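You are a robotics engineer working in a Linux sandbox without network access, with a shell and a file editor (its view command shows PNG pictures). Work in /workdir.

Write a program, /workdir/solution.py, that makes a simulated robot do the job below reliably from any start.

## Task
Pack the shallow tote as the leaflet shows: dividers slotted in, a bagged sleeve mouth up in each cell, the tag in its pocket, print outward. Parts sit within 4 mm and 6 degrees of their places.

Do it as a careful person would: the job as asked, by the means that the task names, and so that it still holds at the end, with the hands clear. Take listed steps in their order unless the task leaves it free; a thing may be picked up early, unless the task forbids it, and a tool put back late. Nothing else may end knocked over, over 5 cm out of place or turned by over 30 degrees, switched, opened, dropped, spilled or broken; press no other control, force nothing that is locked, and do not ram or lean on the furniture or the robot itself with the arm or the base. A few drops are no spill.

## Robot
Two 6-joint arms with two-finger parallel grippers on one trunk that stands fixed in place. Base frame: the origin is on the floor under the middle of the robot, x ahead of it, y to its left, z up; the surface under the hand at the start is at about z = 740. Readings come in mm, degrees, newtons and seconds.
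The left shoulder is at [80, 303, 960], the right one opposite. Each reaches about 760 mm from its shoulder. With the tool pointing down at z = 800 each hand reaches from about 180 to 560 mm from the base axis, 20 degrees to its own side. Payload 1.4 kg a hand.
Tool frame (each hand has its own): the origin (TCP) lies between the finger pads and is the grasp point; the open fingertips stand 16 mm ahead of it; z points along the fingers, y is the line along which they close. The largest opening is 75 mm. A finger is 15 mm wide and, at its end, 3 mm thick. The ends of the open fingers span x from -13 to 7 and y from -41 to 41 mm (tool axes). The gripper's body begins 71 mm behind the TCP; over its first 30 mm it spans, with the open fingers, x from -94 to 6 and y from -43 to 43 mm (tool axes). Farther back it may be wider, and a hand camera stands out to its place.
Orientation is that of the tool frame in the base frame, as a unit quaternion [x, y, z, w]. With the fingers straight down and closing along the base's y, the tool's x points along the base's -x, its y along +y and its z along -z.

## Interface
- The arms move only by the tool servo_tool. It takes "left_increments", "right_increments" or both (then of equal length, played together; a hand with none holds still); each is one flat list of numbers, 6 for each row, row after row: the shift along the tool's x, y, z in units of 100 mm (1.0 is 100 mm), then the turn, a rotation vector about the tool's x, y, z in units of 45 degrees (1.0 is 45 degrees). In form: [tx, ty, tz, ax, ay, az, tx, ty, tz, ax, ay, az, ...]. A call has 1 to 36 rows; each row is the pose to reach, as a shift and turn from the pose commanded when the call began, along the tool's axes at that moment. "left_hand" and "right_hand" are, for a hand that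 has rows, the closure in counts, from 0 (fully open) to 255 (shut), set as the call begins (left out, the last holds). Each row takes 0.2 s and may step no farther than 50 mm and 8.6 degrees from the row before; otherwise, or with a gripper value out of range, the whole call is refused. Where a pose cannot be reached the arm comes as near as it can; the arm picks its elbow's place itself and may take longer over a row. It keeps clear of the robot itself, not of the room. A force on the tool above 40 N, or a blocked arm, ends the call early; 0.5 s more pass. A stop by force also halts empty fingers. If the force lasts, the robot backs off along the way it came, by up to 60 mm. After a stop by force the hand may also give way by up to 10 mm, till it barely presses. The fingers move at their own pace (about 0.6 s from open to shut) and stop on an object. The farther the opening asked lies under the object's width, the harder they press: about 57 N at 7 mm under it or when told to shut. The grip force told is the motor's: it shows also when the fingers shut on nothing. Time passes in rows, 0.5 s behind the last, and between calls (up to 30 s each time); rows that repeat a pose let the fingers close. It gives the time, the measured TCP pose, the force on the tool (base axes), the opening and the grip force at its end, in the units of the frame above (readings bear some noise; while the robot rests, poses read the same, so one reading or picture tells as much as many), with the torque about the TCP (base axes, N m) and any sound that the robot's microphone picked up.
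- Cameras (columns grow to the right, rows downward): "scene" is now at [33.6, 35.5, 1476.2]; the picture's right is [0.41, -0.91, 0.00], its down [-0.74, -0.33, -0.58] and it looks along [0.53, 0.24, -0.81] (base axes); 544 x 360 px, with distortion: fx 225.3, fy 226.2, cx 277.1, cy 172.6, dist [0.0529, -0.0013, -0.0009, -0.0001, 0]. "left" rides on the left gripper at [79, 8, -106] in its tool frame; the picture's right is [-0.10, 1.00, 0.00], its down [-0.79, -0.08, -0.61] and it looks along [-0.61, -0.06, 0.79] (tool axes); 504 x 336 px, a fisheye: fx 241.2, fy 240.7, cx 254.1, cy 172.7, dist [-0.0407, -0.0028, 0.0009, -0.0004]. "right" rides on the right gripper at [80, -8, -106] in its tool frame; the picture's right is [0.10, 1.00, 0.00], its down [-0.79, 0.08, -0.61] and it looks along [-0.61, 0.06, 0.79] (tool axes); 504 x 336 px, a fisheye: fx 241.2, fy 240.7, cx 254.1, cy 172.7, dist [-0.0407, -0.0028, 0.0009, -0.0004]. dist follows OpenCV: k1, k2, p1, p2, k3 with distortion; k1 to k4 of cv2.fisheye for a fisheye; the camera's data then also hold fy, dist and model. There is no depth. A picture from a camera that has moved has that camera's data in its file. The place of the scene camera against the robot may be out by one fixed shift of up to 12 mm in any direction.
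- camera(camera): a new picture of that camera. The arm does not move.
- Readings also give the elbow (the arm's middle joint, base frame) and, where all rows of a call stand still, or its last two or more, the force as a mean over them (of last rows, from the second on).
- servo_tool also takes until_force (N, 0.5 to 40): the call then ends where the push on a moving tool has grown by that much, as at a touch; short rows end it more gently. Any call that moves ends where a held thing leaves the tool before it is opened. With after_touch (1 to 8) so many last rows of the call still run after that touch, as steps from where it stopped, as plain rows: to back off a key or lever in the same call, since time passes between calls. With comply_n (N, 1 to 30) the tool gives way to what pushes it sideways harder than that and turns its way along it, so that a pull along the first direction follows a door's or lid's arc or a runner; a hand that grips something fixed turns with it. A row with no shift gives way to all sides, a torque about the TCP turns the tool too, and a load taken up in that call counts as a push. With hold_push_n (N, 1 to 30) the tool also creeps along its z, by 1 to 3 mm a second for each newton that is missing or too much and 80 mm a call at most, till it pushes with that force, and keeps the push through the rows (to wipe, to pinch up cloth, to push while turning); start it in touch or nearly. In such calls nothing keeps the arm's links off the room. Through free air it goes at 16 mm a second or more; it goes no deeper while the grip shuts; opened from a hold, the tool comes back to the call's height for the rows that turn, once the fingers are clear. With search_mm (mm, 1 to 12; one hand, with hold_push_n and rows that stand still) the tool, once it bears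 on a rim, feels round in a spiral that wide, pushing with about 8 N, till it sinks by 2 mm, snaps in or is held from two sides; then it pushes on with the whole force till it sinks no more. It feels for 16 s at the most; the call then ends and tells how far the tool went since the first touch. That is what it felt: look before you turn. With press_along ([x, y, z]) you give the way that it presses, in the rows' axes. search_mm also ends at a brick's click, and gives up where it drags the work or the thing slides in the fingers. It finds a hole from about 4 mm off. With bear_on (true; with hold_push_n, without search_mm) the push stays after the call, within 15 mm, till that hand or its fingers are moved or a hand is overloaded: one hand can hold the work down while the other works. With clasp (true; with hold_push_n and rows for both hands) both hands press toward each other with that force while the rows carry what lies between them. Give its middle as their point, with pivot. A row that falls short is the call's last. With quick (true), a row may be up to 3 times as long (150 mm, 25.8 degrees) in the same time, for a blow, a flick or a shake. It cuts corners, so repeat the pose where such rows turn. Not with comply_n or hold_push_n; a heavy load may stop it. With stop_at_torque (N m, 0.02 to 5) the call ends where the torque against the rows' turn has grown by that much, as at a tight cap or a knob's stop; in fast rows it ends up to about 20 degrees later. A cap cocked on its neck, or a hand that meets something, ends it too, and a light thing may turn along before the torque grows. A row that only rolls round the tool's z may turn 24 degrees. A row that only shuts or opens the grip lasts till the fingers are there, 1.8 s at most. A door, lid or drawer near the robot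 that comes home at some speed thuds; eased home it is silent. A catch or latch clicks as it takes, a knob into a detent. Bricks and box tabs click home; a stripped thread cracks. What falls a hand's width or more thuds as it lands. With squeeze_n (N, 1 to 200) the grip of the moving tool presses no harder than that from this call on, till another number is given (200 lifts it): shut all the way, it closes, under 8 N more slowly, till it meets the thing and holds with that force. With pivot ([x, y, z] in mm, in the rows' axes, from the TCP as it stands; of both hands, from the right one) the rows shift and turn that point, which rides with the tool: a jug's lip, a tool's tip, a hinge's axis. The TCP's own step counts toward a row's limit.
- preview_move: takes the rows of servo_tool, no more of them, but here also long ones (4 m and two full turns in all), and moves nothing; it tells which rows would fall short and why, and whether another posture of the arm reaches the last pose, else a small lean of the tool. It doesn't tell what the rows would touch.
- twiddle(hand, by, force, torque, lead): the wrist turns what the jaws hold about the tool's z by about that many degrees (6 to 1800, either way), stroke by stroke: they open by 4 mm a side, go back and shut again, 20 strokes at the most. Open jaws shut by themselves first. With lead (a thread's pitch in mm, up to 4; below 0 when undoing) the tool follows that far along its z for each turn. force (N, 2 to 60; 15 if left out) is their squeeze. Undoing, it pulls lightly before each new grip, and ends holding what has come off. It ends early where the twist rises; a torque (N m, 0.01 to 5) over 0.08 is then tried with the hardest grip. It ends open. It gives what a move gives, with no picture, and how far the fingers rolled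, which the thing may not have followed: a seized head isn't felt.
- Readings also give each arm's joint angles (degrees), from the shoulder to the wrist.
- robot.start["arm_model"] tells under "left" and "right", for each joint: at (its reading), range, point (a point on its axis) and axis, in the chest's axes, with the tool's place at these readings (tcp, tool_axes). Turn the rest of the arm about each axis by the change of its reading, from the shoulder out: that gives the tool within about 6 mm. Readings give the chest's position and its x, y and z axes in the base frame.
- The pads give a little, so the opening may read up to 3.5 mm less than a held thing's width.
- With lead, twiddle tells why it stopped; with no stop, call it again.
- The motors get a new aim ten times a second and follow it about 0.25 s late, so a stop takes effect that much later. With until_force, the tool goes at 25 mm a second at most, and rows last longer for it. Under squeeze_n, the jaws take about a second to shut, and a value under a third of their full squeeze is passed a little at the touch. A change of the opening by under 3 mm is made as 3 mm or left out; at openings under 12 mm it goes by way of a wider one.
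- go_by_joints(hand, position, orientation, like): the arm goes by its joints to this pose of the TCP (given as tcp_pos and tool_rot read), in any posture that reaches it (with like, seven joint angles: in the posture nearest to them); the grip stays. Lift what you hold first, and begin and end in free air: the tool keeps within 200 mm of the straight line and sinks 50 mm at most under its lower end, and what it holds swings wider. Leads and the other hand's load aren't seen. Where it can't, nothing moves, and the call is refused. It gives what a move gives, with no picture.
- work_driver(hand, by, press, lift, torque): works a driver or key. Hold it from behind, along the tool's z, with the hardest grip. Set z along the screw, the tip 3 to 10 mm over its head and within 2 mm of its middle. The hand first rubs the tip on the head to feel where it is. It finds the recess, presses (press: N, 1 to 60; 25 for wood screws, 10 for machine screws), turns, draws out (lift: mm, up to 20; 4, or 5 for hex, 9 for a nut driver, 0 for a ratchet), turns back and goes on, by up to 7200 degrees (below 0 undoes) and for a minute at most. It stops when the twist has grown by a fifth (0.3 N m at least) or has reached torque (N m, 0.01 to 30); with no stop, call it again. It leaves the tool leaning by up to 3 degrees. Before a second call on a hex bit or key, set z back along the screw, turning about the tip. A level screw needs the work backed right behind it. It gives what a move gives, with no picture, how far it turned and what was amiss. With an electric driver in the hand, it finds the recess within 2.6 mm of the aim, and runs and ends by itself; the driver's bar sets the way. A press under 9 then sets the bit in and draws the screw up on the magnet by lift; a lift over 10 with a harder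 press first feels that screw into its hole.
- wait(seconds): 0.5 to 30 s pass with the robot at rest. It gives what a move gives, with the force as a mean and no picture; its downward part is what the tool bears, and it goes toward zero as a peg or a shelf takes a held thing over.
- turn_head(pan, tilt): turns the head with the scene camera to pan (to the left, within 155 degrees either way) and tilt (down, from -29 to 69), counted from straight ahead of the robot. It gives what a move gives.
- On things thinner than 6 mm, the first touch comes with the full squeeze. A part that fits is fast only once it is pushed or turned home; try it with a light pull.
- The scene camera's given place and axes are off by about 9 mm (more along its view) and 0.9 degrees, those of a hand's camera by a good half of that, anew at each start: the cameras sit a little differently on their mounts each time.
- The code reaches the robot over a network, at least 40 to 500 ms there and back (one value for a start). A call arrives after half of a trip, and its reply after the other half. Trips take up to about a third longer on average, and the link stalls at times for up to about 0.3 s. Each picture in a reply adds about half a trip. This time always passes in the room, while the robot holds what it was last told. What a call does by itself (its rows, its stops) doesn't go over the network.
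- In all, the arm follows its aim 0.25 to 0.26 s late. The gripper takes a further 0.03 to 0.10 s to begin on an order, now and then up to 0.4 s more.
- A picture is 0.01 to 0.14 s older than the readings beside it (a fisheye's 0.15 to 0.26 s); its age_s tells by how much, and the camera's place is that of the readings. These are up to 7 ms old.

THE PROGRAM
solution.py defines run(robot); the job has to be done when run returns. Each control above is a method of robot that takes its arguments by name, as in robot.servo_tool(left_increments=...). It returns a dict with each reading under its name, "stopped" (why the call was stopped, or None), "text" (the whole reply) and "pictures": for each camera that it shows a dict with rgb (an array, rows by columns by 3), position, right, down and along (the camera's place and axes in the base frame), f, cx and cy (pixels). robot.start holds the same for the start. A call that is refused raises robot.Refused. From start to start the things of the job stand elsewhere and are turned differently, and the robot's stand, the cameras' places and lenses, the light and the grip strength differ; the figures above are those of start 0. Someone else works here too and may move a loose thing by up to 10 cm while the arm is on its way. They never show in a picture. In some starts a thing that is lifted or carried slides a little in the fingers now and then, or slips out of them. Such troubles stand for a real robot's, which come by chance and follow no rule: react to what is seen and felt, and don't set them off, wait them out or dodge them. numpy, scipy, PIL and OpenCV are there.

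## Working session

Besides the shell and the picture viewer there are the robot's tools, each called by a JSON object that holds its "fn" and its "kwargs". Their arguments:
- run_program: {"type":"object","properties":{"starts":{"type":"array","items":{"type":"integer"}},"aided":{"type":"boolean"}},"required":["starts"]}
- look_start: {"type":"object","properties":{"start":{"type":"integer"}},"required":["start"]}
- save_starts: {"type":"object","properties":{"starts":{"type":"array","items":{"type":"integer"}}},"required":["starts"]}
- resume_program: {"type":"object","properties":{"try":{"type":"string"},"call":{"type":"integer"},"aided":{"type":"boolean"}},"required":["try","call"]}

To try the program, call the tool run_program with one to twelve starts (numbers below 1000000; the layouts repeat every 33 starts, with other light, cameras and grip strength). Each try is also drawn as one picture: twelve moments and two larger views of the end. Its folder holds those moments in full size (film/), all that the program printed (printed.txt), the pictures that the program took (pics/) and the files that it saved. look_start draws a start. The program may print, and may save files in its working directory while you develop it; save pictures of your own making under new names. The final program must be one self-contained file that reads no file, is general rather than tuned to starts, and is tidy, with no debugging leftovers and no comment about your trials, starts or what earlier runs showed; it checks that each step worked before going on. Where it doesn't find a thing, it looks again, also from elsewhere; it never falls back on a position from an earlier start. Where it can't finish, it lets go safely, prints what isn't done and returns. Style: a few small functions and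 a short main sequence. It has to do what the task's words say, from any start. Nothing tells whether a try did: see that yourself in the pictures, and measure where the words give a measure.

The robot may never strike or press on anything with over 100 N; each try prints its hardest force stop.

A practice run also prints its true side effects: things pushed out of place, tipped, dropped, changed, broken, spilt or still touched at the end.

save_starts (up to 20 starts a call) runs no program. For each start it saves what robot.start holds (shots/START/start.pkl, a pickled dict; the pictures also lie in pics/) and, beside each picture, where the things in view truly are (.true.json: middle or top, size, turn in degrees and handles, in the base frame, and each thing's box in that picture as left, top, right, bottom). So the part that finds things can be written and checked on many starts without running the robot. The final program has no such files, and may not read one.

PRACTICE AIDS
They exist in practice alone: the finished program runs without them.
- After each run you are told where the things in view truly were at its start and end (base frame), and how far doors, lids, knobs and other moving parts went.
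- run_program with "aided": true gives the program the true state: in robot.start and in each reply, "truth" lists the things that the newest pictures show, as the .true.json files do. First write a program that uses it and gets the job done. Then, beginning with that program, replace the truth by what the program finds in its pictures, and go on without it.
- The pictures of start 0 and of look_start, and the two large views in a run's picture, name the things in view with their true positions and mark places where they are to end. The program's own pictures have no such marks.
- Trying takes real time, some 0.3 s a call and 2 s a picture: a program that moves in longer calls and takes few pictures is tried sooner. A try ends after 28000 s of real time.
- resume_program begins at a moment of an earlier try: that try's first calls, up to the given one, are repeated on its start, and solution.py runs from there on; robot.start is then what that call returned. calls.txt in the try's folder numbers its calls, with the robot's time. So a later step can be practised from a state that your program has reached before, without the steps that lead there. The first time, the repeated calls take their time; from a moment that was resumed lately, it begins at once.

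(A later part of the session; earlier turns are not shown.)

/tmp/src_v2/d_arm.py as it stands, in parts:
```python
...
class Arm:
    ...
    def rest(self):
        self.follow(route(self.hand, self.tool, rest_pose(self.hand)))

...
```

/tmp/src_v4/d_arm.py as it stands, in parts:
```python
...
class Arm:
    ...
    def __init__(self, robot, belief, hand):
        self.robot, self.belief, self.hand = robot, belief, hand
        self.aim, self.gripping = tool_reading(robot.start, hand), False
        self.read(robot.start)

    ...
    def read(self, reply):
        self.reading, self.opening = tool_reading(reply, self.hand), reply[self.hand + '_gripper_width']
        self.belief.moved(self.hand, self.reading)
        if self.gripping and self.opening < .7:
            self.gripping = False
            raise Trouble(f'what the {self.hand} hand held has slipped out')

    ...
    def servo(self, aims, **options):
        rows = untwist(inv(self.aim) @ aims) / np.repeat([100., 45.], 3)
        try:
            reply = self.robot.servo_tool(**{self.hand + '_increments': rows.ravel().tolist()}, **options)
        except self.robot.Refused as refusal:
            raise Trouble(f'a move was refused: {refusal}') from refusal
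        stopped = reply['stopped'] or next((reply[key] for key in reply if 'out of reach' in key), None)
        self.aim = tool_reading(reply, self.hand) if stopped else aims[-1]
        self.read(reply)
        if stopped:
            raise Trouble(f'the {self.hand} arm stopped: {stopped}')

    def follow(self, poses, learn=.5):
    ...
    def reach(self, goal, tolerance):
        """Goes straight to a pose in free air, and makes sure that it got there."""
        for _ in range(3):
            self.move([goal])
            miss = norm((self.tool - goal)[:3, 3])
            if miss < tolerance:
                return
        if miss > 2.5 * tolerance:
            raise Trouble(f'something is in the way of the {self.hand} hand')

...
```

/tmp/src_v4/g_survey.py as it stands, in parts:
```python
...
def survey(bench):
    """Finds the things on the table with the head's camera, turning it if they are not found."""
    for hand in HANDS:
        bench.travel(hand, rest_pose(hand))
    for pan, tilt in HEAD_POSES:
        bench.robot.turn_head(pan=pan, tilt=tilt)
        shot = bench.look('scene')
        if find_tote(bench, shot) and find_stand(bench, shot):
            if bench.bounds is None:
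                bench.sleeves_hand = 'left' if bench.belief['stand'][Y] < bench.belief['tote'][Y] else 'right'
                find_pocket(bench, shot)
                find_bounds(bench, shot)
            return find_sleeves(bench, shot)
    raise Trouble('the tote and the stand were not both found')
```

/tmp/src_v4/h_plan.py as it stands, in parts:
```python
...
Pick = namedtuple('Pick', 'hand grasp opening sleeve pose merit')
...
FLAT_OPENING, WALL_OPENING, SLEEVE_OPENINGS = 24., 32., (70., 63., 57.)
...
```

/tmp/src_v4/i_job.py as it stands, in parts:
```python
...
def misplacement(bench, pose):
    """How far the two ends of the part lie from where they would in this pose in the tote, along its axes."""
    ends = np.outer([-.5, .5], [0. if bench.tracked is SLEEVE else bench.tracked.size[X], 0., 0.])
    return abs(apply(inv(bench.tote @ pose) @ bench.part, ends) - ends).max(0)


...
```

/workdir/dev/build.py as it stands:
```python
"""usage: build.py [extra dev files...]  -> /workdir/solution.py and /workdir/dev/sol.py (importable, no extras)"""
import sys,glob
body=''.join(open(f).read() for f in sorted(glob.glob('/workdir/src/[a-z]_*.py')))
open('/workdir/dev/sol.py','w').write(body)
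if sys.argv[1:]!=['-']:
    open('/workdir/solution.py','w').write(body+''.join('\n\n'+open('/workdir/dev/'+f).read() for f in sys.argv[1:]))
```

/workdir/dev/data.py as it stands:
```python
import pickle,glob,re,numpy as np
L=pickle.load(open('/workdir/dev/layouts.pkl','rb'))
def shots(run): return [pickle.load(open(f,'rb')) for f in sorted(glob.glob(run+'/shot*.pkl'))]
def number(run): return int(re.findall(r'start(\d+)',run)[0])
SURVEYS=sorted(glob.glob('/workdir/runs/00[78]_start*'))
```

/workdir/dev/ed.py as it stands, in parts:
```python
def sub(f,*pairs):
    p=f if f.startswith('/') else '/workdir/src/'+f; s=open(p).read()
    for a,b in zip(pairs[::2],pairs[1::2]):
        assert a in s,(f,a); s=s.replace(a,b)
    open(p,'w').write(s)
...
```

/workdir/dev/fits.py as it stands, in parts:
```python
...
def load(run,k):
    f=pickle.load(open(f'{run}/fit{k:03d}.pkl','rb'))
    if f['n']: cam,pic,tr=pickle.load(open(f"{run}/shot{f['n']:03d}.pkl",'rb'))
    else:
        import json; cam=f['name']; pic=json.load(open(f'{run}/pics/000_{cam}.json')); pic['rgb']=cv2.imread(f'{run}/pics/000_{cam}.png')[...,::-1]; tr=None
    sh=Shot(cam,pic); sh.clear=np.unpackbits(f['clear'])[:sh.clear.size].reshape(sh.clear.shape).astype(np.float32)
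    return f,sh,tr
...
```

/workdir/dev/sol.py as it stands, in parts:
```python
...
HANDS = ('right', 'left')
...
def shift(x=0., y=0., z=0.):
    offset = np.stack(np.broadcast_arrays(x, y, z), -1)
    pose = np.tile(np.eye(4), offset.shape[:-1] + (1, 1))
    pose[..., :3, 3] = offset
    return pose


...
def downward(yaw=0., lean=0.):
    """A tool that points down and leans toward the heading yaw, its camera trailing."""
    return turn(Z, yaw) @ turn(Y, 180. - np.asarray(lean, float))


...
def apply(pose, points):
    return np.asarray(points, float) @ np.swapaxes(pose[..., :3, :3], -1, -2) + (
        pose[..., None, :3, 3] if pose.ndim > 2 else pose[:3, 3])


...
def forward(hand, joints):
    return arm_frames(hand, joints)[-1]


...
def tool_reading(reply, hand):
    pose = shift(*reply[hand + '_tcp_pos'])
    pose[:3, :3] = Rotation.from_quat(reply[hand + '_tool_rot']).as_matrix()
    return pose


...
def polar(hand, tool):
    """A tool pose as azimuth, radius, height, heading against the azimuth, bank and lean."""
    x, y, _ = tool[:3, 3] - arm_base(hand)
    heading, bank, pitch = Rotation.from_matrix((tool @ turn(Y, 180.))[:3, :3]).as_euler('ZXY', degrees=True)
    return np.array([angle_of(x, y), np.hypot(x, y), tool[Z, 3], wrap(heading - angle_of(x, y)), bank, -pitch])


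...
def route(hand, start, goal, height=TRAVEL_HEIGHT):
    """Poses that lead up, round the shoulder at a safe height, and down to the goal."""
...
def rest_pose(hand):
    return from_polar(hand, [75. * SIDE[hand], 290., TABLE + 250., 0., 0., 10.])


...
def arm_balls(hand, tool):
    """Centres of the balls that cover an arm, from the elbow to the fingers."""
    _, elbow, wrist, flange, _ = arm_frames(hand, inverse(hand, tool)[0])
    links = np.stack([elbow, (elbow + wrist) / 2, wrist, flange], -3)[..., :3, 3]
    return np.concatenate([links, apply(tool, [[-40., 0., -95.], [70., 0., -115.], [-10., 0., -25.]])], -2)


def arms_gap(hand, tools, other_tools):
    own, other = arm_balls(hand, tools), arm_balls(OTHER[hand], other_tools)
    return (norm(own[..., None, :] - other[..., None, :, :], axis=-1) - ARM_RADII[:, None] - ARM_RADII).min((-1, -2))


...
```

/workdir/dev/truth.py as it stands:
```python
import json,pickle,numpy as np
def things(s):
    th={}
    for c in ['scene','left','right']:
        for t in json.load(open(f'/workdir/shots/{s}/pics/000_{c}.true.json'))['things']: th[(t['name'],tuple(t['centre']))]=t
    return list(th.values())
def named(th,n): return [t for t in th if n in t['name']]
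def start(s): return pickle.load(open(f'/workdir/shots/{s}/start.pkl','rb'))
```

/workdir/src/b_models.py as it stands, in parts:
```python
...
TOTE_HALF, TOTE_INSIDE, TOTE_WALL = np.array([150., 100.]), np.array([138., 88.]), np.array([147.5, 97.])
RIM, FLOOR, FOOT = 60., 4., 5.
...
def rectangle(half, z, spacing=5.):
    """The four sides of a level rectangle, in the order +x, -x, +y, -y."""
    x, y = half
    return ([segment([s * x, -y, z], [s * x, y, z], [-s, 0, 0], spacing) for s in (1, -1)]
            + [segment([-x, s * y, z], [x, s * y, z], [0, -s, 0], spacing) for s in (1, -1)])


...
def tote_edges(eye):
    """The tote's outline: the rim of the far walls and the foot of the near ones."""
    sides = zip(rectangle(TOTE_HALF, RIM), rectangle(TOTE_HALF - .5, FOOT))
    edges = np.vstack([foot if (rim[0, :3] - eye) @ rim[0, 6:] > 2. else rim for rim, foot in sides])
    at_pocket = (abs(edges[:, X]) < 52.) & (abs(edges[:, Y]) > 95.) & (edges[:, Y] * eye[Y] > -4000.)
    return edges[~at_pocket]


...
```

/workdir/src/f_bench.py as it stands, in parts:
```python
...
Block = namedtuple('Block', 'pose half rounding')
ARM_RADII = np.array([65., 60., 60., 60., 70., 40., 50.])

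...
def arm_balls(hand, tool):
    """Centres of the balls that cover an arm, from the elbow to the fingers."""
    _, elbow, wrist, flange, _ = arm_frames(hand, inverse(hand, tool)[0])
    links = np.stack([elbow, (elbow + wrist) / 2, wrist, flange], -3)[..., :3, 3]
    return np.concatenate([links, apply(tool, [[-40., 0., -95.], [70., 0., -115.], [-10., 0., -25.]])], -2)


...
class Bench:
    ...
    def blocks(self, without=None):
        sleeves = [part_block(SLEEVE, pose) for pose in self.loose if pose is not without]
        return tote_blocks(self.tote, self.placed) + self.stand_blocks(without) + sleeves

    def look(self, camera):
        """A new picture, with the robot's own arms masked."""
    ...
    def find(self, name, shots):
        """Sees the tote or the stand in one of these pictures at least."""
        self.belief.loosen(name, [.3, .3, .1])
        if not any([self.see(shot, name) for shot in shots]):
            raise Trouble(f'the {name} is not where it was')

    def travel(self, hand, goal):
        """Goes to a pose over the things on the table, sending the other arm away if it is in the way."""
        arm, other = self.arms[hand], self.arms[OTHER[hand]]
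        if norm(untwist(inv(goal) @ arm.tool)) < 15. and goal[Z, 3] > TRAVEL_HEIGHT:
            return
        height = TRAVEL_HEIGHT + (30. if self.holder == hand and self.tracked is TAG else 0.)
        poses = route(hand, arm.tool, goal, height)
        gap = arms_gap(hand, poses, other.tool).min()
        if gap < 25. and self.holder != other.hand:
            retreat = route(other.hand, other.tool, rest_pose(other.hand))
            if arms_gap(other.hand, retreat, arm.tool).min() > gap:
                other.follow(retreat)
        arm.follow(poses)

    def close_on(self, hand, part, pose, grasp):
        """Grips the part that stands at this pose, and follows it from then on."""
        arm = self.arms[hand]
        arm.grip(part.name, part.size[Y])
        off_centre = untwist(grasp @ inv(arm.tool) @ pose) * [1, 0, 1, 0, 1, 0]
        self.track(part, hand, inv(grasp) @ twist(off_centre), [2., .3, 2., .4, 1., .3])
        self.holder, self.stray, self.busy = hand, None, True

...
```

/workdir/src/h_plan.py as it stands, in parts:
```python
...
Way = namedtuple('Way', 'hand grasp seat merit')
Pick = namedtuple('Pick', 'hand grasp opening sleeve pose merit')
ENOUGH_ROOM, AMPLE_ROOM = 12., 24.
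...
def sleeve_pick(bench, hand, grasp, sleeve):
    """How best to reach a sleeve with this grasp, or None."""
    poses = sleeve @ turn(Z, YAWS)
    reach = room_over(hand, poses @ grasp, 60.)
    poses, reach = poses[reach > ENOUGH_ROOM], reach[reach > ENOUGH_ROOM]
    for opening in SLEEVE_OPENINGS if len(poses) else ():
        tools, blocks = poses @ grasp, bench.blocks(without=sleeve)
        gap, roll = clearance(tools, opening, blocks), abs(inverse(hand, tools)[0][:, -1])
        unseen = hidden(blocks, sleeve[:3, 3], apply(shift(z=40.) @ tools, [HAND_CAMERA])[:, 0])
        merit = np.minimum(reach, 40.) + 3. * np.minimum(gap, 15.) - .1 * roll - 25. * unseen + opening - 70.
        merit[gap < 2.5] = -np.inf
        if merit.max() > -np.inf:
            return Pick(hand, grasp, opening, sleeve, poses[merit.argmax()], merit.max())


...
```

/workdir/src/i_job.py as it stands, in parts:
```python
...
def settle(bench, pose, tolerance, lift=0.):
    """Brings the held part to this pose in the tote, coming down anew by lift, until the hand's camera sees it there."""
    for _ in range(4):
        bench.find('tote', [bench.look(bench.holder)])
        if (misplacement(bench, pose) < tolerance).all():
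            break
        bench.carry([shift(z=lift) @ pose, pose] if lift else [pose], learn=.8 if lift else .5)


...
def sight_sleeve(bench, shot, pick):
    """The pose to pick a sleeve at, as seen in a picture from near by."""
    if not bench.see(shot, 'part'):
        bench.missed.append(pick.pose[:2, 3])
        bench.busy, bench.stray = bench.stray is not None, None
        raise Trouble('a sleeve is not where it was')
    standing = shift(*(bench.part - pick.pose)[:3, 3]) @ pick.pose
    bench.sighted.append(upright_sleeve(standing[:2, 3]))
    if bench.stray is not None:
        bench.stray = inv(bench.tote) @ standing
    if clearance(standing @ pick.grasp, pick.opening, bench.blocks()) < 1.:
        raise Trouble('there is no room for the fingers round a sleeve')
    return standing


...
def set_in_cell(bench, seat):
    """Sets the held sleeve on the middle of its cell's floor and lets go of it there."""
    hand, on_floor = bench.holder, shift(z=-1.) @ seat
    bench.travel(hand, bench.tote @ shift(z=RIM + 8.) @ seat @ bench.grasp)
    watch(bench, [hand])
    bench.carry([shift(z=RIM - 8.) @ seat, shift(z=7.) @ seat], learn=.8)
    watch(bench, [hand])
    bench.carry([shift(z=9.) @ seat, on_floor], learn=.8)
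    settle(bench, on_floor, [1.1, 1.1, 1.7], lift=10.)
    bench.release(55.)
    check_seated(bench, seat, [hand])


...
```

```bash
cd /workdir; python dev/build.py - ; cat > /tmp/t34.py <<'E'
import sys,pickle; sys.path.insert(0,'/workdir/dev')
from sol import *
np.set_printoptions(precision=0,suppress=True,linewidth=200)
f=pickle.load(open('/workdir/runs/021_start34/fit139.pkl','rb'))
J=f['joints']; L=forward('left',J['left']); R=forward('right',J['right'])
print(polar('left',L),L[:3,3],polar('right',R),R[:3,3])
print('gap now',arms_gap('left',L,R))
print(arm_balls('left',L)); print(arm_balls('right',R))
ret=route('right',R,rest_pose('right'))
print('right retreat',arms_gap('right',ret,L))
ret=route('left',L,rest_pose('left'))
print('left retreat',arms_gap('left',ret,R))
for yaw in (-60,-30,0,30):
  for lean in (0,17):
    g=shift(578,80,832)@downward(yaw,lean)
    print(yaw,lean,arms_gap('left',route('left',L,g),R))
E
python /tmp/t34.py
```

```text
[-31. 339. 977. -66.  -4.  31.] [350. 123. 977.] [ 49. 370. 837. -58.   2.  -0.] [303. -21. 837.]
gap now 41.19196831766146
[[ 127.  271. 1219.]
 [ 243.  222. 1217.]
 [ 359.  172. 1216.]
 [ 366.  169. 1142.]
 [ 358.  137. 1079.]
 [ 369.  241. 1040.]
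 [ 352.  127. 1004.]]
[[ 178. -190. 1183.]
 [ 262. -112. 1130.]
 [ 346.  -34. 1077.]
 [ 347.  -33. 1003.]
 [ 343.  -30.  932.]
 [ 234.  -13.  952.]
 [ 313.  -23.  862.]]
right retreat [ 41.  67.  96. 127. 150. 173. 197. 223. 249. 275. 301. 327. 352. 377. 400. 412. 419. 424. 429. 433. 436. 438. 439. 439. 439. 439.]
left retreat [ 41.  64.  88. 111. 134. 158. 181. 204. 226. 248. 270. 292. 313. 332. 334. 336. 338. 340. 342. 344. 347. 349. 352. 355. 358. 361. 361.]
-60 0 [41. 30. 27. 31. 38. 53. 60. 60. 56. 57. 60. 60.]
-60 17 [41. 34. 34. 39. 47. 60. 79. 80. 81. 79. 81.]
-30 0 [41. 33. 28. 28. 32. 37. 47. 62. 67. 68. 71. 72. 73. 75. 74.]
-30 17 [41. 35. 33. 35. 40. 47. 57. 72. 81. 77. 79. 77. 79.]
0 0 [41. 35. 30. 28. 28. 31. 35. 41. 50. 61. 70. 72. 75. 73. 69. 69. 71. 78. 88.]
0 17 [41. 37. 34. 33. 34. 37. 40. 43. 49. 58. 68. 78. 71. 66. 59. 54. 57. 64.]
30 0 [41. 36. 32. 29. 28. 28. 31. 35. 39. 44. 52. 62. 61. 54. 49. 45. 42. 40. 41. 44. 52. 64. 81.]
30 17 [41. 38. 35. 34. 33. 33. 35. 38. 40. 43. 48. 55. 60. 49. 40. 34. 32. 28. 25. 25. 35. 50.]
```

View /workdir/runs/021_start34/film.png

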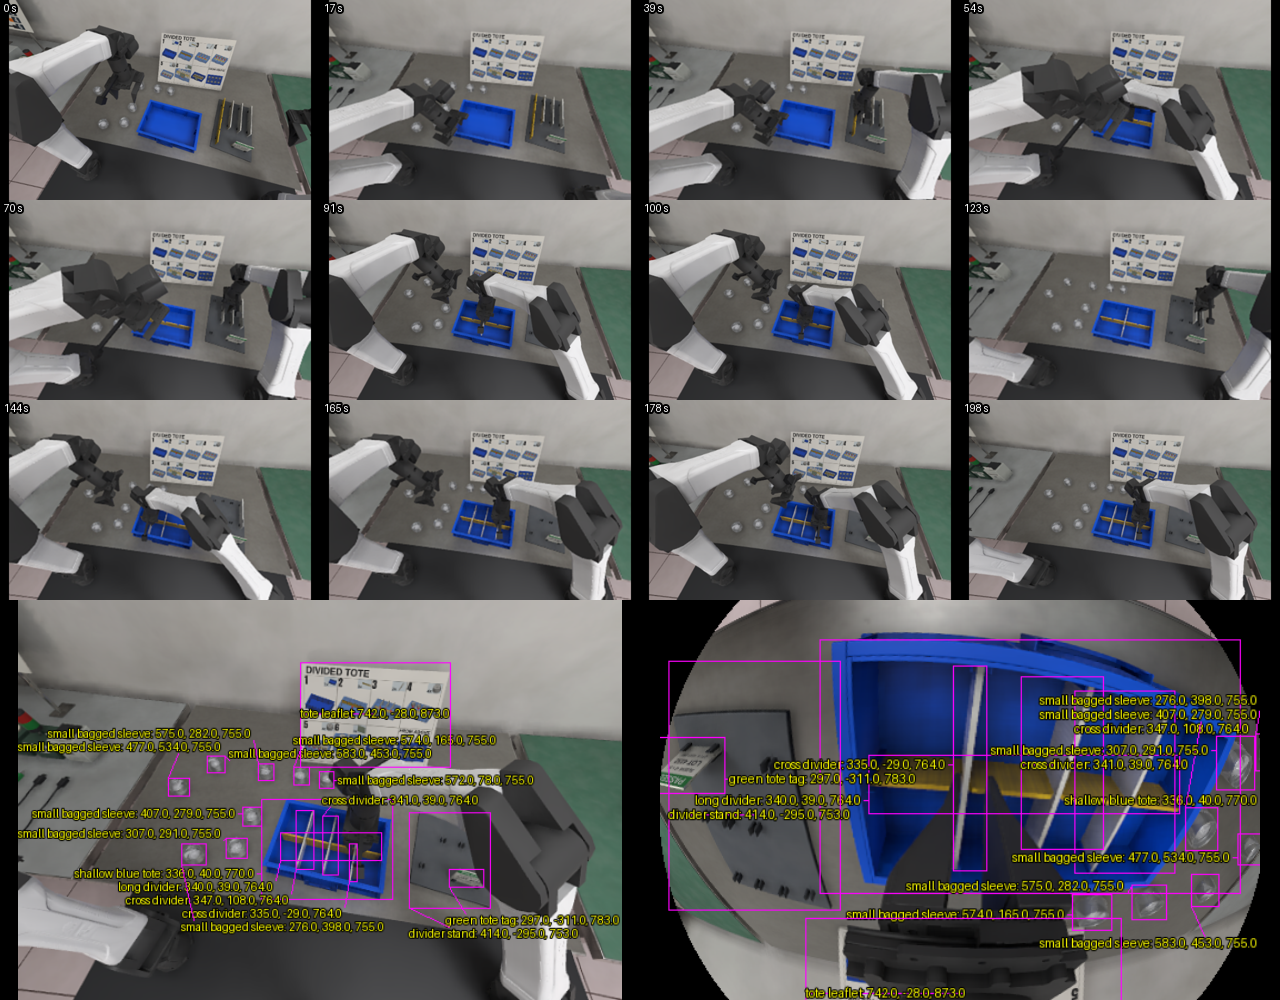

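```bash
cd /workdir; grep -n "step 11\|step 12" runs/021_start40/log.txt | head -40; awk '/== take_sleeve step 11/{f=1} f' runs/021_start40/log.txt | cut -c1-200 | head -70
```

```text
616:[362 t594] == take_sleeve step 11
624:[369 t609] == set_down step 11
629:[373 t617] == take_sleeve step 11
638:[381 t628] == set_in_cell step 11
662:[396 t650] == check_seated step 11
668:[397 t650] == recover step 11
669:[397 t650] == survey step 11
673:[400 t659] == recover step 11
674:[400 t659] == survey step 11
677:[402 t661] == recover step 11
678:[402 t661] == survey step 11
681:[404 t663] == recover step 11
682:[404 t663] == survey step 11
685:[406 t665] == recover step 11
686:[406 t665] == survey step 11
689:[408 t667] == recover step 11
690:[408 t667] == survey step 11
693:[410 t669] == recover step 11
694:[410 t669] == survey step 11
[362 t594] == take_sleeve step 11
[363 t596] grip left 70.0 69.8
[364 t602] mv l 24 [692 260 832] miss [1.8 -2.9 -0.3] [0.3 -0.4 -0.2] room 17 w 69.8 
[365 t602] f341 l part ok 113 0.76/0.56 [-10.9 4.6 -2.1 0.2 -0.1 0] m1.7 at [688 264 769.3] err [-14 20 -1] tilt 0/0
[366 t605] mv l 6 [682 264 793] miss [1.7 -0.9 -0.1] [0 -0.4 -0.2] room 60 w 69.8 
[367 t605] f342 l part ok 96 0.55/0.53 [0 0.9 -0.5 0.1 -0.1 0] m0.6 at [688 264.5 769.1] err [-14 21 -1] tilt 0/0
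[368 t607] mv l 3 [682 264 771] miss [0 -2.1 1.3] [0.1 0 -0.1] room 72 w 69.8 
[369 t609] grip left 0.0 46.8
[369 t609] == set_down step 11
[370 t612] mv l 9 [545 267 804] miss [-4.7 1 -10] [0.1 2.1 0.4] room 61 w 46.8 
[371 t613] mv l 4 [545 267 771] miss [2.1 1.1 3.2] [0 -0.5 0] room 135 w 46.8 c
[372 t614] grip left 58.0 57.7
[373 t617] mv l 6 [547 268 819] miss [2.8 0.4 0.3] [0.1 -0.9 0] room 135 w 57.7 c
[373 t617] == take_sleeve step 11
[374 t618] grip left 70.0 69.8
[375 t621] mv l 8 [550 267 832] miss [1.5 0.2 2.8] [0 -0.9 0] room 80 w 69.8 
[376 t621] f343 l part ok 120 0.69/0.53 [2.1 1.3 -2 0 -0.1 0] m1.1 at [552.6 268.2 768.9] err [-13 16 -1] tilt 0/0
[377 t624] mv l 6 [553 268 793] miss [-0.5 0 0.9] [-0.1 0 0] room 94 w 69.8 
[378 t624] f344 l part ok 122 0.71/0.51 [-0.6 0.7 -0.8 0.1 0.1 0] m0.7 at [552.4 268.5 768.6] err [-14 17 -1] tilt 0/0
[379 t626] mv l 3 [552 269 771] miss [2.5 0.7 0.2] [-0.1 -0.4 -0.2] room 99 w 69.8 
[380 t627] mv l 1 [552 269 771] miss [1.4 -0.6 0.6] [0 -0.1 0.1] room 102 w 69.8 
[381 t628] grip left 0.0 47.2
[381 t628] == set_in_cell step 11
[382 t633] mv l 16 [339 -37 844] miss [-3.8 0.4 -4.3] [-0.8 0.1 0.2] room 22 w 47.2 
[383 t633] f345 l tote ok 124 0.99/0.99 [-3.9 0.8 1.2 0.2 0.1 0] m2.5 [448.9 -8.8 -142]
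[383 t633] f346 l tote ok 88 0.88/0.68 [0.3 0.1 0 0 0.1 0] m1.6 [448.7 -8.8 -142]
[383 t633] f347 l part ok 69 0.55/0.55 [-0.6 -0.1 -0.3 0 -0.9 0] m0.7 seat [-4.8 5.6 63 1.1 -0.6 0.1] err [-2 -3 0] tilt 1/1
[384 t636] mv l 8 [340 -36 783] miss [0.7 2.8 -0.5] [0 -0.3 -0.4] room 23 w 47.2 
[385 t636] f348 l tote ok 88 0.99/0.97 [-2.8 0 1 0.1 -0.1 0.2] m2.4 [449.4 -8.4 -142]
[385 t636] f349 l tote ok 52 0.61/0.00 [0 -0.3 -0.3 0 0 0] m1.4 [449.4 -8.3 -142]
[385 t636] f350 l part ok 23 0.43/0.40 [0.1 0 -0.1 0 -0.1 0] m0.1 seat [1.4 2.8 6.4 0 -0.4 0.1] err [-3 -2 -1] tilt 1/0
[386 t638] mv l 3 [341 -36 775] miss [0.6 -0.5 0.6] [0.2 0.2 0.2] room 25 w 47.2 
[387 t638] f351 l tote ok 74 0.97/0.95 [-0.3 0.6 0.6 0.1 0 0] m0.7 [449.5 -8.3 -142]
[387 t638] f352 l tote ok 44 0.64/0.00 [0 -0.2 -0.2 0 0 0] m0.9 [449.4 -8.2 -142.1]
[388 t640] mv l 4 [341 -36 775] miss [0.1 1.7 0.7] [-0.4 0 0.2] room 25 w 47.2 
[389 t640] f353 l tote ok 78 0.99/0.97 [-1.1 0 0.3 0.1 0 0.1] m1.0 [449.6 -8.1 -142]
[389 t640] f354 l tote ok 45 0.64/0.00 [0 -0.2 -0.2 0 0 0] m1.0 [449.6 -8 -142.1]
[390 t642] mv l 4 [341 -35 775] miss [1 -0.7 0.9] [0 0.1 -0.1] room 25 w 47.2 
[391 t642] f355 l tote ok 76 1.00/1.00 [-0.3 0.7 0.7 0.1 0 0] m0.7 [449.7 -8 -142]
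[391 t642] f356 l tote ok 44 0.63/0.00 [0 -0.2 -0.2 0 0 0] m0.9 [449.6 -7.9 -142.1]
[392 t644] mv l 4 [341 -35 775] miss [0.7 -0.6 0.6] [0.3 0.1 -0.2] room 25 w 47.2 
[393 t644] f357 l tote ok 76 1.00/1.00 [0.1 0.4 0.2 0 0 0] m0.3 [449.7 -8 -142.1]
[393 t644] f358 l tote ok 43 0.61/0.00 [0 -0.2 -0.2 0 0 0] m1.2 [449.6 -7.8 -142.1]
[394 t647] mv l 4 [341 -35 775] miss [0.2 0.8 0.7] [0 0 -0.2] room 25 w 47.2 
[395 t648] grip left 58.0 58.1
[396 t650] mv l 7 [343 -35 831] miss [0.6 0 -1.6] [0.4 0.1 -0.3] room 25 w 58.1 c
[396 t650] == check_seated step 11
[397 t650] f359 l tote ok 121 1.00/1.00 [1 0.8 1.7 0.1 0.1 -0.1] m1.7 [449.3 -8.1 -142.1]
[397 t650] f360 l tote ok 89 0.85/0.59 [0.2 -0.1 -0.1 0 0 0] m1.5 [449.2 -8 -142.1]
[397 t650] f361 l part ok 59 0.55/0.38 [2.8 1.8 0.1 0 0 0] m1.1 seat [2.8 1.8 0.1 0 0 0] err [-3 -2 0] tilt 0/0
[397 t650] !! check_seated the sleeve is not in the middle of its seat
[397 t650] !! set_in_cell the sleeve is not in the middle of its seat
[397 t650] == recover step 11
[397 t650] == survey step 11
[398 t658] mv l 31 [135 580 990] miss [-1 0.1 -2.2] [0.3 -0.5 -0.4] room 25 w 58.1 
[400 t659] f362 s tote ok 152 0.86/0.77 [1.6 3.7 -0.1 0 0 0.2] m0.4 [450.7 -10.1 218]
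[400 t659] f363 s stand ok 226 0.83/0.76 [-0.1 0.1 0.3 0 0 0] m0.3 [436.6 -348.6 345.1]
[400 t659] == recover step 11
[400 t659] == survey step 11
[402 t661] f364 s tote ok 152 0.86/0.77 [1.7 3.7 -0.1 0 0 0.3] m0.4 [450.7 -10.1 218]
[402 t661] f365 s stand ok 223 0.82/0.75 [-0.2 0 0.2 0 0 0] m0.2 [436.6 -348.5 345.1]
[402 t661] == recover step 11
[402 t661] == survey step 11
[404 t663] f366 s tote ok 155 0.88/0.80 [1.6 3.7 -0.1 0 0 0.3] m0.4 [450.7 -10 218]
[404 t663] f367 s stand ok 225 0.83/0.76 [-0.1 0.1 0.2 0 0 0] m0.2 [436.5 -348.4 345.1]
[404 t663] == recover step 11
[404 t663] == survey step 11
[406 t665] f368 s tote ok 151 0.86/0.76 [1.6 3.6 -0.1 0 0 0.3] m0.4 [450.7 -10 218]
[406 t665] f369 s stand ok 226 0.83/0.76 [-0.1 0.1 0.1 0 0 0] m0.2 [436.5 -348.3 345.1]
[406 t665] == recover step 11
```

```bash
cd /workdir; cat dev/rel2.py; cat dev/simplan.py; cat /tmp/t.py
```

```text
"""believed offset of the held sleeve just before release, and measured offset after; tool frame. usage: rel2.py glob"""
import sys,pickle,glob,re; sys.path.insert(0,'/workdir/dev')
from sol import *
np.set_printoptions(precision=1,suppress=True,linewidth=200)
rows=[]
for run in sorted(glob.glob('/workdir/runs/'+sys.argv[1])):
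    lines=open(run+'/log.txt').read().split('\n'); ns=sorted(int(p.split('shot')[-1][:-4]) for p in glob.glob(run+'/shot*.pkl'))
    for i,l in enumerate(lines):
        m=re.match(r'\[(\d+) .*== check_seated step (\d+)',l)
        if not m or int(m[2])>11 or STEPS[int(m[2])].part is not SLEEVE: continue
        n=int(m[1]); j=max(k for k in range(i) if 'set_in_cell' in lines[k]); nmv=sum(' mv ' in q for q in lines[j:i])
        after=next((q for q in lines[i:i+8] if ' part ok' in q),None)
        if not after: continue
        f=pickle.load(open(run+'/fit%03d.pkl'%int(re.search(r' f(\d+) ',after)[1]),'rb'))
        step=min((s for s in STEPS if s.part is SLEEVE),key=lambda s:norm(((f['tote']@s.seat)-(f['camera']@f['pose']@twist(f['fit'][0])))[:2,3]))
        e=((f['camera']@f['pose']@twist(f['fit'][0]))-f['tote']@step.seat)[:3,3]
        out=[]
        for k in (max(q for q in ns if q<n),min(q for q in ns if q>n)):
            cam,pic,tr=pickle.load(open(f'{run}/shot{k:03d}.pkl','rb')); to=[t for t in tr if 'blue tote' in t['name']]; ss=[t for t in tr if 'sleeve' in t['name']]
            if not to or not ss: break
            T=on_table([*to[0]['centre'][:2],to[0]['yaw']])@shift(0,4.); c=apply(T@step.seat,[0,0,-15.])
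            t=min(ss,key=lambda t:norm(t['centre']-c)); r=np.array(pic['right']); H=turn(Z,angle_of(r[0],r[1])+90)
            out.append((apply(inv(H),t['centre']-c),t['tilt'],np.degrees(np.arccos(-pic['along'][2]))-37.7))
        if len(out)<2: continue
        lastmv=[q for q in lines[j:i] if ' mv ' in q][-2:]
        ms=[apply(inv(H),np.array(re.search(r'miss \[(.*?)\]',q)[1].split(),float)) for q in lastmv]
        rows.append(np.r_[nmv,out[0][2],out[0][1],out[0][0],(out[1][0]-out[0][0]),apply(inv(H),e),ms[0],ms[1]])
        if norm(e[:2])>float(sys.argv[2]): print(run[-7:],'st',m[2],cam[0],'mv',nmv,'lean %3.0f'%out[0][2],'tilt',out[0][1],'before',out[0][0],'moved',out[1][0]-out[0][0],'meas',apply(inv(H),e)[:2],'miss',ms[0],'rise',ms[1])
r=np.array(rows); print(len(r)); print('mean',r.mean(0)); print('std',r.std(0)); print(np.bincount(r[:,0].astype(int)))
np.save('/tmp/rel.npy',r)
"""Offline walk through the planner. usage: simplan.py first last [perturb seed]"""
import sys,time; sys.path.insert(0,'/workdir/dev')
import sol; from sol import *
import truth; from data import L
np.set_printoptions(precision=0,suppress=True,linewidth=200)
import pickle; BACKS=pickle.load(open("/workdir/dev/backs.pkl","rb"))
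class R: pass
OUT=[]
def make(s,rng=None):
    r=R(); r.start=truth.start(s); b=Bench(r); l=L[s]
    b.belief.reset('tote',l['tote'],[1,1,1]); b.belief.reset('stand',l['stand'],[1,1,1]); b.loose=[upright_sleeve(p) for p in l['sleeves']]
    c=apply(b.tote,outline(TOTE_HALF))[:,0]; near=min(c.min(),apply(b.belief.pose('stand'),outline(STAND_HALF))[:,0].min(),min(p[0,3] for p in b.loose)-24)
    b.sleeves_hand='left' if l['stand'][1]<l['tote'][1] else 'right'; ys=[p[1,3] for p in b.loose]+list(apply(b.belief.pose('stand'),outline(STAND_HALF))[:,1]); mid=(min(ys)+max(ys))/2
    b.bounds=np.array([[max([f for f in (140,185,232,280,330) if f<near+4]),mid-560],[max(c.max(),BACKS[s]-25),mid+560]])
    if rng is not None:
        for _ in range(200):
            t=np.array(l['tote'])+rng.uniform(-1,1,3)*[70,70,12]; T=on_table(t)
            if standing_room(b,T).min()>-12 and gap_to(T,TOTE_HALF,np.array(b.loose)[:,:2,3]).min()>30: b.belief.reset('tote',t,[1,1,1]); break
    return b
def park(b,spots,totes):
  for spot in spots:
    for pick in table_picks(b,spot):
        place=parking_place(b,pick,totes)
        if place:
            b.loose=[p for p in b.loose if p is not spot]+[place.sleeve]; return f'P{pick.hand[0]}{np.degrees(np.arccos(-pick.grasp[0,0])):.0f}'
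  raise Trouble('no parking '+' '.join(OUT)+str([(p[:2,3].round(),len(table_picks(b,p))) for p in spots]))
def walk(b,rng):
    out=OUT; out.clear()
    when=rng.integers(0,26) if sys.argv[3:] else -1
    while b.todo:
        if len(b.placed)==when:
            for _ in range(200):
                t=b.belief['tote']+rng.uniform(-1,1,3)*[70,70,12]; T=on_table(t)
                if standing_room(b,T).min()>-12 and (not b.loose or gap_to(T,TOTE_HALF,np.array(b.loose)[:,:2,3]).min()>30): b.belief.reset('tote',t,[1,1,1]); out.append('!'); break
        for k in range(12):
            if in_reach(b,0,b.tote[None],ENOUGH_ROOM)[0] and not hemmed_in(b): break
            d=plan_drag(b); hit=sleeves_in_the_way(b,d.whole_path).any(0)
            if hit.any(): out.append(park(b,[p for p,h in zip(b.loose,hit) if h],d.whole_path))
            else:
                e=d.totes[-1]; t=np.r_[e[:2,3],angle_of(*e[:2,0])]; old=b.belief['tote']; b.belief.reset('tote',t+rng.normal(size=3)*[3,3,1.5],[1,1,1])
                out.append(f'D{d.hand[0]}{len(d.totes)}({t[0]-old[0]:.0f},{t[1]-old[1]:.0f},{wrap(t[2]-old[2]):.0f})')
        else: raise Trouble('drag loop '+' '.join(out))
        if b.todo[0].part is SLEEVE:
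            p=direct_pick(b)
            if not p:
                out.append('R'+park(b,next_sleeves(b),b.tote[None])); p=direct_pick(b)
                if not p: raise Trouble('no pick '+' '.join(out))
            b.loose=[q for q in b.loose if q is not p.sleeve]; out.append('s' if p.hand=='left' else 'S')
        else: out.append('f' if ranked_ways(b)[0].hand=='right' else 'F')
        st=b.todo.pop(0); b.placed.append(st); b.in_stand=[p for p in b.in_stand if p is not st.part]
    return ' '.join(out)
if __name__=='__main__':
    for s in range(int(sys.argv[1]),int(sys.argv[2])):
        rng=np.random.default_rng(s+100*int((sys.argv[3:] or [0])[0])); t0=time.time(); b=make(s,rng if sys.argv[3:] else None)
        try: o=walk(b,rng)
        except Trouble as t: o=f'FAIL at {len(b.placed)}: {t} tote {b.belief["tote"]} loose {[p[:2,3].round().tolist() for p in b.loose]}'
        print(s,o,'%.0fs'%(time.time()-t0),flush=True)
import sys; sys.path.insert(0,'/workdir/dev')
from sol import *
from data import *
import simplan,truth
np.set_printoptions(precision=0,suppress=True,linewidth=200)
cs=[(number(r),[s for s in shots(r) if s[0]=='scene'][0][1]) for r in SURVEYS]
for s,pic in cs:
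    b=simplan.make(s); old=b.bounds
    class R:
        def camera(self,camera): return dict(pictures=dict(scene=pic or truth.start(s)['pictures']['scene']))
    if pic:
        for h in HANDS: b.belief.moved(h,rest_pose(h))
    b.robot=R(); sh=b.look('scene'); ok=find_tote(b,sh); ok2=find_stand(b,sh); find_bounds(b,sh); true=np.array(b.loose)[:,:2,3]; b.loose=[]; find_sleeves(b,sh)
    got=np.array(b.loose)[:,:2,3]; d=norm(true[:,None]-got,axis=-1).min(1)
    print(s,'S' if pic else '-',int(ok),int(ok2),b.bounds.ravel(),'w',b.bounds[1,1]-b.bounds[0,1],'front',old[0,0],'sleeve y',true[:,1].min(),true[:,1].max(),'missed',(d>35).sum(),end=' | ' if s%2 else '\n')
```

```bash
cd /workdir; python dev/rel2.py '021*' 1.9
```

```text
start36 st 9 l mv 8 lean   4 tilt 1 before [-2.4  0.8  0. ] moved [0. 0. 0.] meas [-2.8 -0.5] miss [-0.8 -0.8  1.8] rise [ 0.1 -0.6 -7.9]
start36 st 9 l mv 8 lean   3 tilt 1 before [-2.  -0.6  1. ] moved [ 0. -0. -1.] meas [-2.3 -1. ] miss [-0.3 -1.1  1.9] rise [-0.7 -0.6 -8.4]
start36 st 11 l mv 8 lean  27 tilt 1 before [-2.5 -1.4  0. ] moved [1. 1. 0.] meas [-1.9 -0.4] miss [-1.1  0.3  0.7] rise [-0.2  0.  -0.3]
start37 st 5 l mv 5 lean  25 tilt 1 before [1.8 0.4 0. ] moved [-0.  0.  0.] meas [2.  0.2] miss [0.7 0.8 2.1] rise [-2.9 -2.4 -2. ]
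start37 st 11 l mv 6 lean  23 tilt 1 before [-3.4 -0.   0. ] moved [ 0. -0.  0.] meas [-2.3 -0.3] miss [-0.3 -0.1  1.8] rise [-1.7 -0.7 -2.1]
start37 st 11 l mv 5 lean  23 tilt 1 before [-3.4 -0.1  0. ] moved [ 0. -0.  0.] meas [-2.1 -0.4] miss [-1.   0.5  1.4] rise [-2.8 -1.8  0.1]
start40 st 4 l mv 8 lean  26 tilt 1 before [-4.2  0.7  0. ] moved [1.3 1.8 0. ] meas [-2.8  2.2] miss [-0.6  1.   0.7] rise [-3.3 -1.6 -1.1]
start40 st 4 l mv 8 lean  27 tilt 0 before [-3.   1.6  0. ] moved [-0.2 -1.   0. ] meas [-3.   0.6] miss [-1.7 -0.4  0.6] rise [-1.4 -1.3  0.1]
start40 st 4 l mv 8 lean  27 tilt 0 before [-4.2  0.8  0. ] moved [2.3 1.7 0. ] meas [-2.2  2.1] miss [1.1 0.3 0.8] rise [-0.8 -0.2 -1.9]
start40 st 8 l mv 8 lean  -0 tilt 1 before [-0.4  2.   0. ] moved [-0.1 -1.4  0. ] meas [-2.2  1. ] miss [-0.1 -0.8  0.5] rise [ 1.2 -2.7  0.3]
start40 st 10 l mv 8 lean   1 tilt 0 before [-1.1  3.2  1. ] moved [ 0.  0. -1.] meas [-1.   2.3] miss [-0.4  0.3  1.3] rise [ 0.3 -3.1 -4.3]
start40 st 11 l mv 8 lean  23 tilt 1 before [-3.4 -1.1  1. ] moved [-0.8 -2.1 -1. ] meas [-2.6 -2. ] miss [-0.7 -0.4  0.7] rise [-0.4  0.4 -1.6]
start41 st 4 l mv 4 lean  24 tilt 1 before [-2.3 -1.   0. ] moved [-0.5 -0.9  0. ] meas [-1.4 -1.3] miss [-1.  -0.4  1.7] rise [-1.5 -1.7 -0.1]
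start41 st 5 l mv 9 lean  25 tilt 1 before [ 0.3 -0.3  1. ] moved [-2.3 -2.1 -1. ] meas [-1.3 -2.6] miss [-2.1 -2.1  1.8] rise [ 0.4  0.3 -3.8]
start41 st 8 l mv 4 lean   2 tilt 1 before [ 0.3 -0.3  0. ] moved [0. 0. 0.] meas [-1.8 -1. ] miss [-1.2 -0.8  1.3] rise [ 0.4 -0.2 -0.9]
start44 st 9 l mv 8 lean  26 tilt 1 before [2.1 1.6 0. ] moved [0.7 2.1 0. ] meas [3.5 3.3] miss [0.5 1.3 0.7] rise [-2.1 -2.2 -2. ]
start44 st 10 l mv 4 lean  26 tilt 1 before [1.1 1.2 1. ] moved [ 0. -0. -1.] meas [1.6 1.3] miss [-0.9 -0.4  1.6] rise [-1.1 -2.1  2. ]
start44 st 11 l mv 6 lean  25 tilt 1 before [-1.7  2.8  0. ] moved [-0. -0.  0.] meas [-1.6  1.1] miss [-0.6 -0.1  0.6] rise [-1.1 -1.7 -0.6]
start45 st 4 l mv 8 lean  28 tilt 1 before [-2.6 -3.2  0. ] moved [-0.4  1.3  0. ] meas [-1.1 -2. ] miss [-0.9 -1.3  1.1] rise [-1.3 -0.2 -3.8]
start45 st 7 l mv 8 lean  20 tilt 1 before [ 2.3 -2.   1. ] moved [ 0.9 -0.4 -1. ] meas [ 2.4 -2.3] miss [0.4 0.3 3.8] rise [ -4.5  -1.9 -11.4]
start45 st 10 l mv 8 lean   5 tilt 1 before [ 2.3 -0.4  0. ] moved [-2.6 -2.5  0. ] meas [ 0.2 -2.8] miss [-1.4 -1.7  1.2] rise [-0.6 -1.8 -2.3]
start45 st 11 l mv 8 lean  13 tilt 1 before [-0.1 -2.4  0. ] moved [ 0. -0.  0.] meas [-0.4 -2.1] miss [-1.8 -0.7  1.1] rise [-0.6 -1.2 -3.9]
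start45 st 11 l mv 8 lean  28 tilt 0 before [-2.6 -0.9  0. ] moved [ 0. -0.  0.] meas [-1.4 -2. ] miss [-0.6 -0.8  1. ] rise [-1.4 -0.1 -3.3]
start48 st 9 l mv 8 lean   1 tilt 1 before [2.4 0.7 0. ] moved [-1.4  1.7  0. ] meas [1.1 2.3] miss [0.5 0.1 1.8] rise [-0.7 -0.3 -5.4]
start48 st 10 l mv 8 lean   2 tilt 2 before [-0.3  0.9  1. ] moved [ 2.3  1.6 -1. ] meas [2.5 1.5] miss [1.4 0.9 1.3] rise [-0.9 -0.8 -5.6]
start49 st 4 l mv 6 lean  24 tilt 0 before [-2.8  1.3  0. ] moved [0. 0. 0.] meas [-2.5  0.3] miss [-0.1 -0.   0.7] rise [-2.4 -0.8 -0.2]
start49 st 9 l mv 8 lean  16 tilt 1 before [-0.5  0.7  0. ] moved [-2.3 -2.2  0. ] meas [-2.  -0.9] miss [-1.8 -1.3  1.2] rise [-0.6  0.5 -4.9]
start49 st 11 l mv 8 lean  24 tilt 1 before [-3.  -2.6  0. ] moved [1.2 0.7 0. ] meas [-2.  -1.1] miss [-0.2 -0.6  1.7] rise [ 0.1 -0.2 -2.6]
start49 st 11 l mv 6 lean  25 tilt 0 before [-2.8  2.7  0. ] moved [0. 0. 0.] meas [-3.1  1.6] miss [-0.8  0.8  0.7] rise [-3.3 -1.3  0.2]
start49 st 11 l mv 5 lean  24 tilt 1 before [-2.1  2.   0. ] moved [-0.7 -0.7  0. ] meas [-2.9  1. ] miss [-0.5  0.6  1.4] rise [-2.9 -1.3  2. ]
start50 st 10 l mv 9 lean  -3 tilt 1 before [ 0.7 -1.4  0. ] moved [ 0.2 -1.   0. ] meas [ 0.5 -2. ] miss [-0.6 -0.3  1.7] rise [-1.5 -1.4 -3. ]
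96
mean [ 6.4 16.   0.8 -0.7 -0.   0.2  0.1  0.1 -0.2 -0.4 -0.2 -0.  -0.2 -0.   1.4 -1.2 -1.3 -2. ]
std [ 1.6 11.   0.6  1.8  1.3  0.4  1.   0.9  0.4  1.4  1.1  0.1  0.9  0.7  0.6  1.2  1.1  3.2]
[ 0  0  0  0 18 16 12 11 35  4]
```

```bash
cd /workdir; cat > /tmp/e.py <<'E'
import sys; sys.path.insert(0,'/workdir/dev')
from ed import *
sub('b_models.py',"rectangle(TOTE_HALF - .5, FOOT)","rectangle(TOTE_HALF - 1., FOOT)")
sub('f_bench.py',"ARM_RADII = np.array([65., 60., 60., 60., 70., 40., 50.])","ARM_RADII = np.array([65., 60., 60., 60., 65., 65., 40., 50.])",
"apply(tool, [[-40., 0., -95.], [70., 0., -115.], [-10., 0., -25.]])","apply(tool, [[-45., 30., -85.], [-45., -30., -85.], [70., 0., -115.], [-10., 0., -25.]])",
"if gap < 25. and self.holder != other.hand:","if gap < 60. and self.holder != other.hand:",
'''    def close_on(self''','''    def rest(self):
        """Takes both arms out of the way. The one that was stopped last goes last."""
        for hand in sorted(HANDS, key=lambda hand: self.arms[hand].stopped_at):
            self.travel(hand, rest_pose(hand))

    def close_on(self''')
sub('d_arm.py',"self.aim, self.gripping = tool_reading(robot.start, hand), False","self.aim, self.gripping, self.stopped_at = tool_reading(robot.start, hand), False, 0.",
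"""        self.read(reply)
        if stopped:
""","""        self.read(reply)
        if stopped:
            self.stopped_at = reply['clock']
""")
sub('g_survey.py',"""    for hand in HANDS:
        bench.travel(hand, rest_pose(hand))
    for pan""","""    bench.rest()
    for pan""")
sub('i_job.py',"""    for hand in HANDS:
        with suppress(Trouble):
            bench.travel(hand, rest_pose(hand))
""","""    for _ in range(3):
        with suppress(Trouble):
            return bench.rest()
""",
"""    for _ in range(4):
        bench.find('tote', [bench.look(bench.holder)])
        if (misplacement(bench, pose) < tolerance).all():""","""    for slack in np.linspace(1., 2., 7):
        bench.find('tote', [bench.look(bench.holder)])
        if (misplacement(bench, pose) / slack < tolerance).all():""",
"[1.1, 1.1, 1.7]","[1.1, 1.1, 2.4]",
"pick.opening, bench.blocks()) < 1.:","pick.opening, bench.blocks()) < pick.least_gap - 1.5:")
sub('h_plan.py',"'hand grasp opening sleeve pose merit'","'hand grasp opening least_gap sleeve pose merit'",
'''    """How best to reach a sleeve with this grasp, or None."""''','''    """How best to reach a sleeve with this grasp, or None. In a cell, the fingers may brush the walls if they must."""''',
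"""    for opening in SLEEVE_OPENINGS if len(poses) else ():""","""    choices = [(opening, 2.5) for opening in SLEEVE_OPENINGS] + [(min(SLEEVE_OPENINGS), -4.)] * (bench.stray is not None)
    for opening, least_gap in choices if len(poses) else ():""",
"merit[gap < 2.5]","merit[gap < least_gap]","Pick(hand, grasp, opening, sleeve,","Pick(hand, grasp, opening, least_gap, sleeve,")
E
python /tmp/e.py; python dev/build.py log.py; python /tmp/t34.py | tail -9; python /tmp/t.py
```

```text
left retreat [ 37.  57.  78.  98. 118. 139. 159. 180. 202. 221. 241. 260. 280. 300. 319. 336. 338. 340. 342. 344. 347. 349. 352. 355. 358. 361. 361.]
-60 0 [37. 24. 14. 10. 13. 26. 25. 23. 28. 47. 60. 59.]
-60 17 [37. 25. 20. 19. 22. 31. 44. 55. 60. 71. 81.]
-30 0 [37. 27. 16. 10.  8. 10. 20. 35. 37. 38. 39. 59. 73. 75. 70.]
-30 17 [37. 27. 20. 17. 15. 20. 30. 42. 60. 74. 79. 77. 79.]
0 0 [37. 29. 20. 12.  8.  7.  8. 14. 25. 39. 51. 53. 55. 55. 50. 50. 52. 60. 72.]
0 17 [37. 30. 23. 17. 14. 13. 13. 17. 24. 34. 44. 57. 51. 46. 39. 34. 36. 44.]
30 0 [37. 31. 22. 15.  9.  6.  7.  8. 12. 20. 31. 44. 52. 45. 39. 35. 31. 28. 28. 29. 36. 49. 68.]
30 17 [37. 31. 25. 19. 14. 12. 11. 11. 13. 18. 26. 36. 41. 30. 22. 17. 16. 12. 10. 11. 21. 37.]
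0 S 1 1 [ 286. -502.  731.  698.] w 1200.0 front 280.0 sleeve y 224.0 586.0 missed 0
12 S 1 1 [ 240. -462.  642.  744.] w 1206.0 front 232.0 sleeve y 306.0 661.0 missed 0
14 S 1 1 [ 268. -600.  671.  604.] w 1204.0 front 330.0 sleeve y -47.0 461.0 missed 0
19 S 1 1 [ 168. -504.  579.  696.] w 1200.0 front 185.0 sleeve y 129.0 600.0 missed 0 | 2 S 1 1 [ 338. -554.  751.  646.] w 1200.0 front 330.0 sleeve y 246.0 533.0 missed 0
22 S 1 1 [ 270. -518.  681.  680.] w 1198.0 front 232.0 sleeve y 166.0 528.0 missed 0
23 S 1 1 [ 182. -518.  587.  690.] w 1208.0 front 185.0 sleeve y 307.0 636.0 missed 0 | 27 S 1 1 [ 296. -548.  661.  652.] w 1200.0 front 280.0 sleeve y 277.0 588.0 missed 0 | 32 S 1 1 [ 334. -542.  731.  660.] w 1202.0 front 330.0 sleeve y 181.0 554.0 missed 0
4 S 1 1 [ 172. -472.  579.  736.] w 1208.0 front 185.0 sleeve y 120.0 579.0 missed 0
8 S 1 1 [ 184. -508.  587.  690.] w 1198.0 front 185.0 sleeve y 60.0 605.0 missed 0
```

```bash
cd /workdir; ls runs/021_start36 | grep -v "^fit\|^shot"; ls runs/021_start36/film | head -30; ls runs/021_start36/pics | head -5; cat runs/021_start36/printed.txt | cut -c1-400 | tail; df -h /workdir | tail -1
```

```text
calls.txt
film
film.png
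log.txt
pics
printed.txt
solution.py
00_0s.png
01_35s.png
02_62s.png
03_98s.png
04_150s.png
05_192s.png
06_227s.png
07_316s.png
08_437s.png
09_543s.png
10_609s.png
11_647s.png
000_left.json
000_left.png
000_right.json
000_right.png
000_scene.json
t430 step 9 check_seated the sleeve is not in the middle of its seat
errors 1.0 0.7 0.8 0.3 2.9 1.5 0.2 1.8 1.4 1.6 1.2 1.5 0.9
calls 403 shots 164 clock 646.9 real 666
/dev/vda        252G  6.9G   75G   9% /
```

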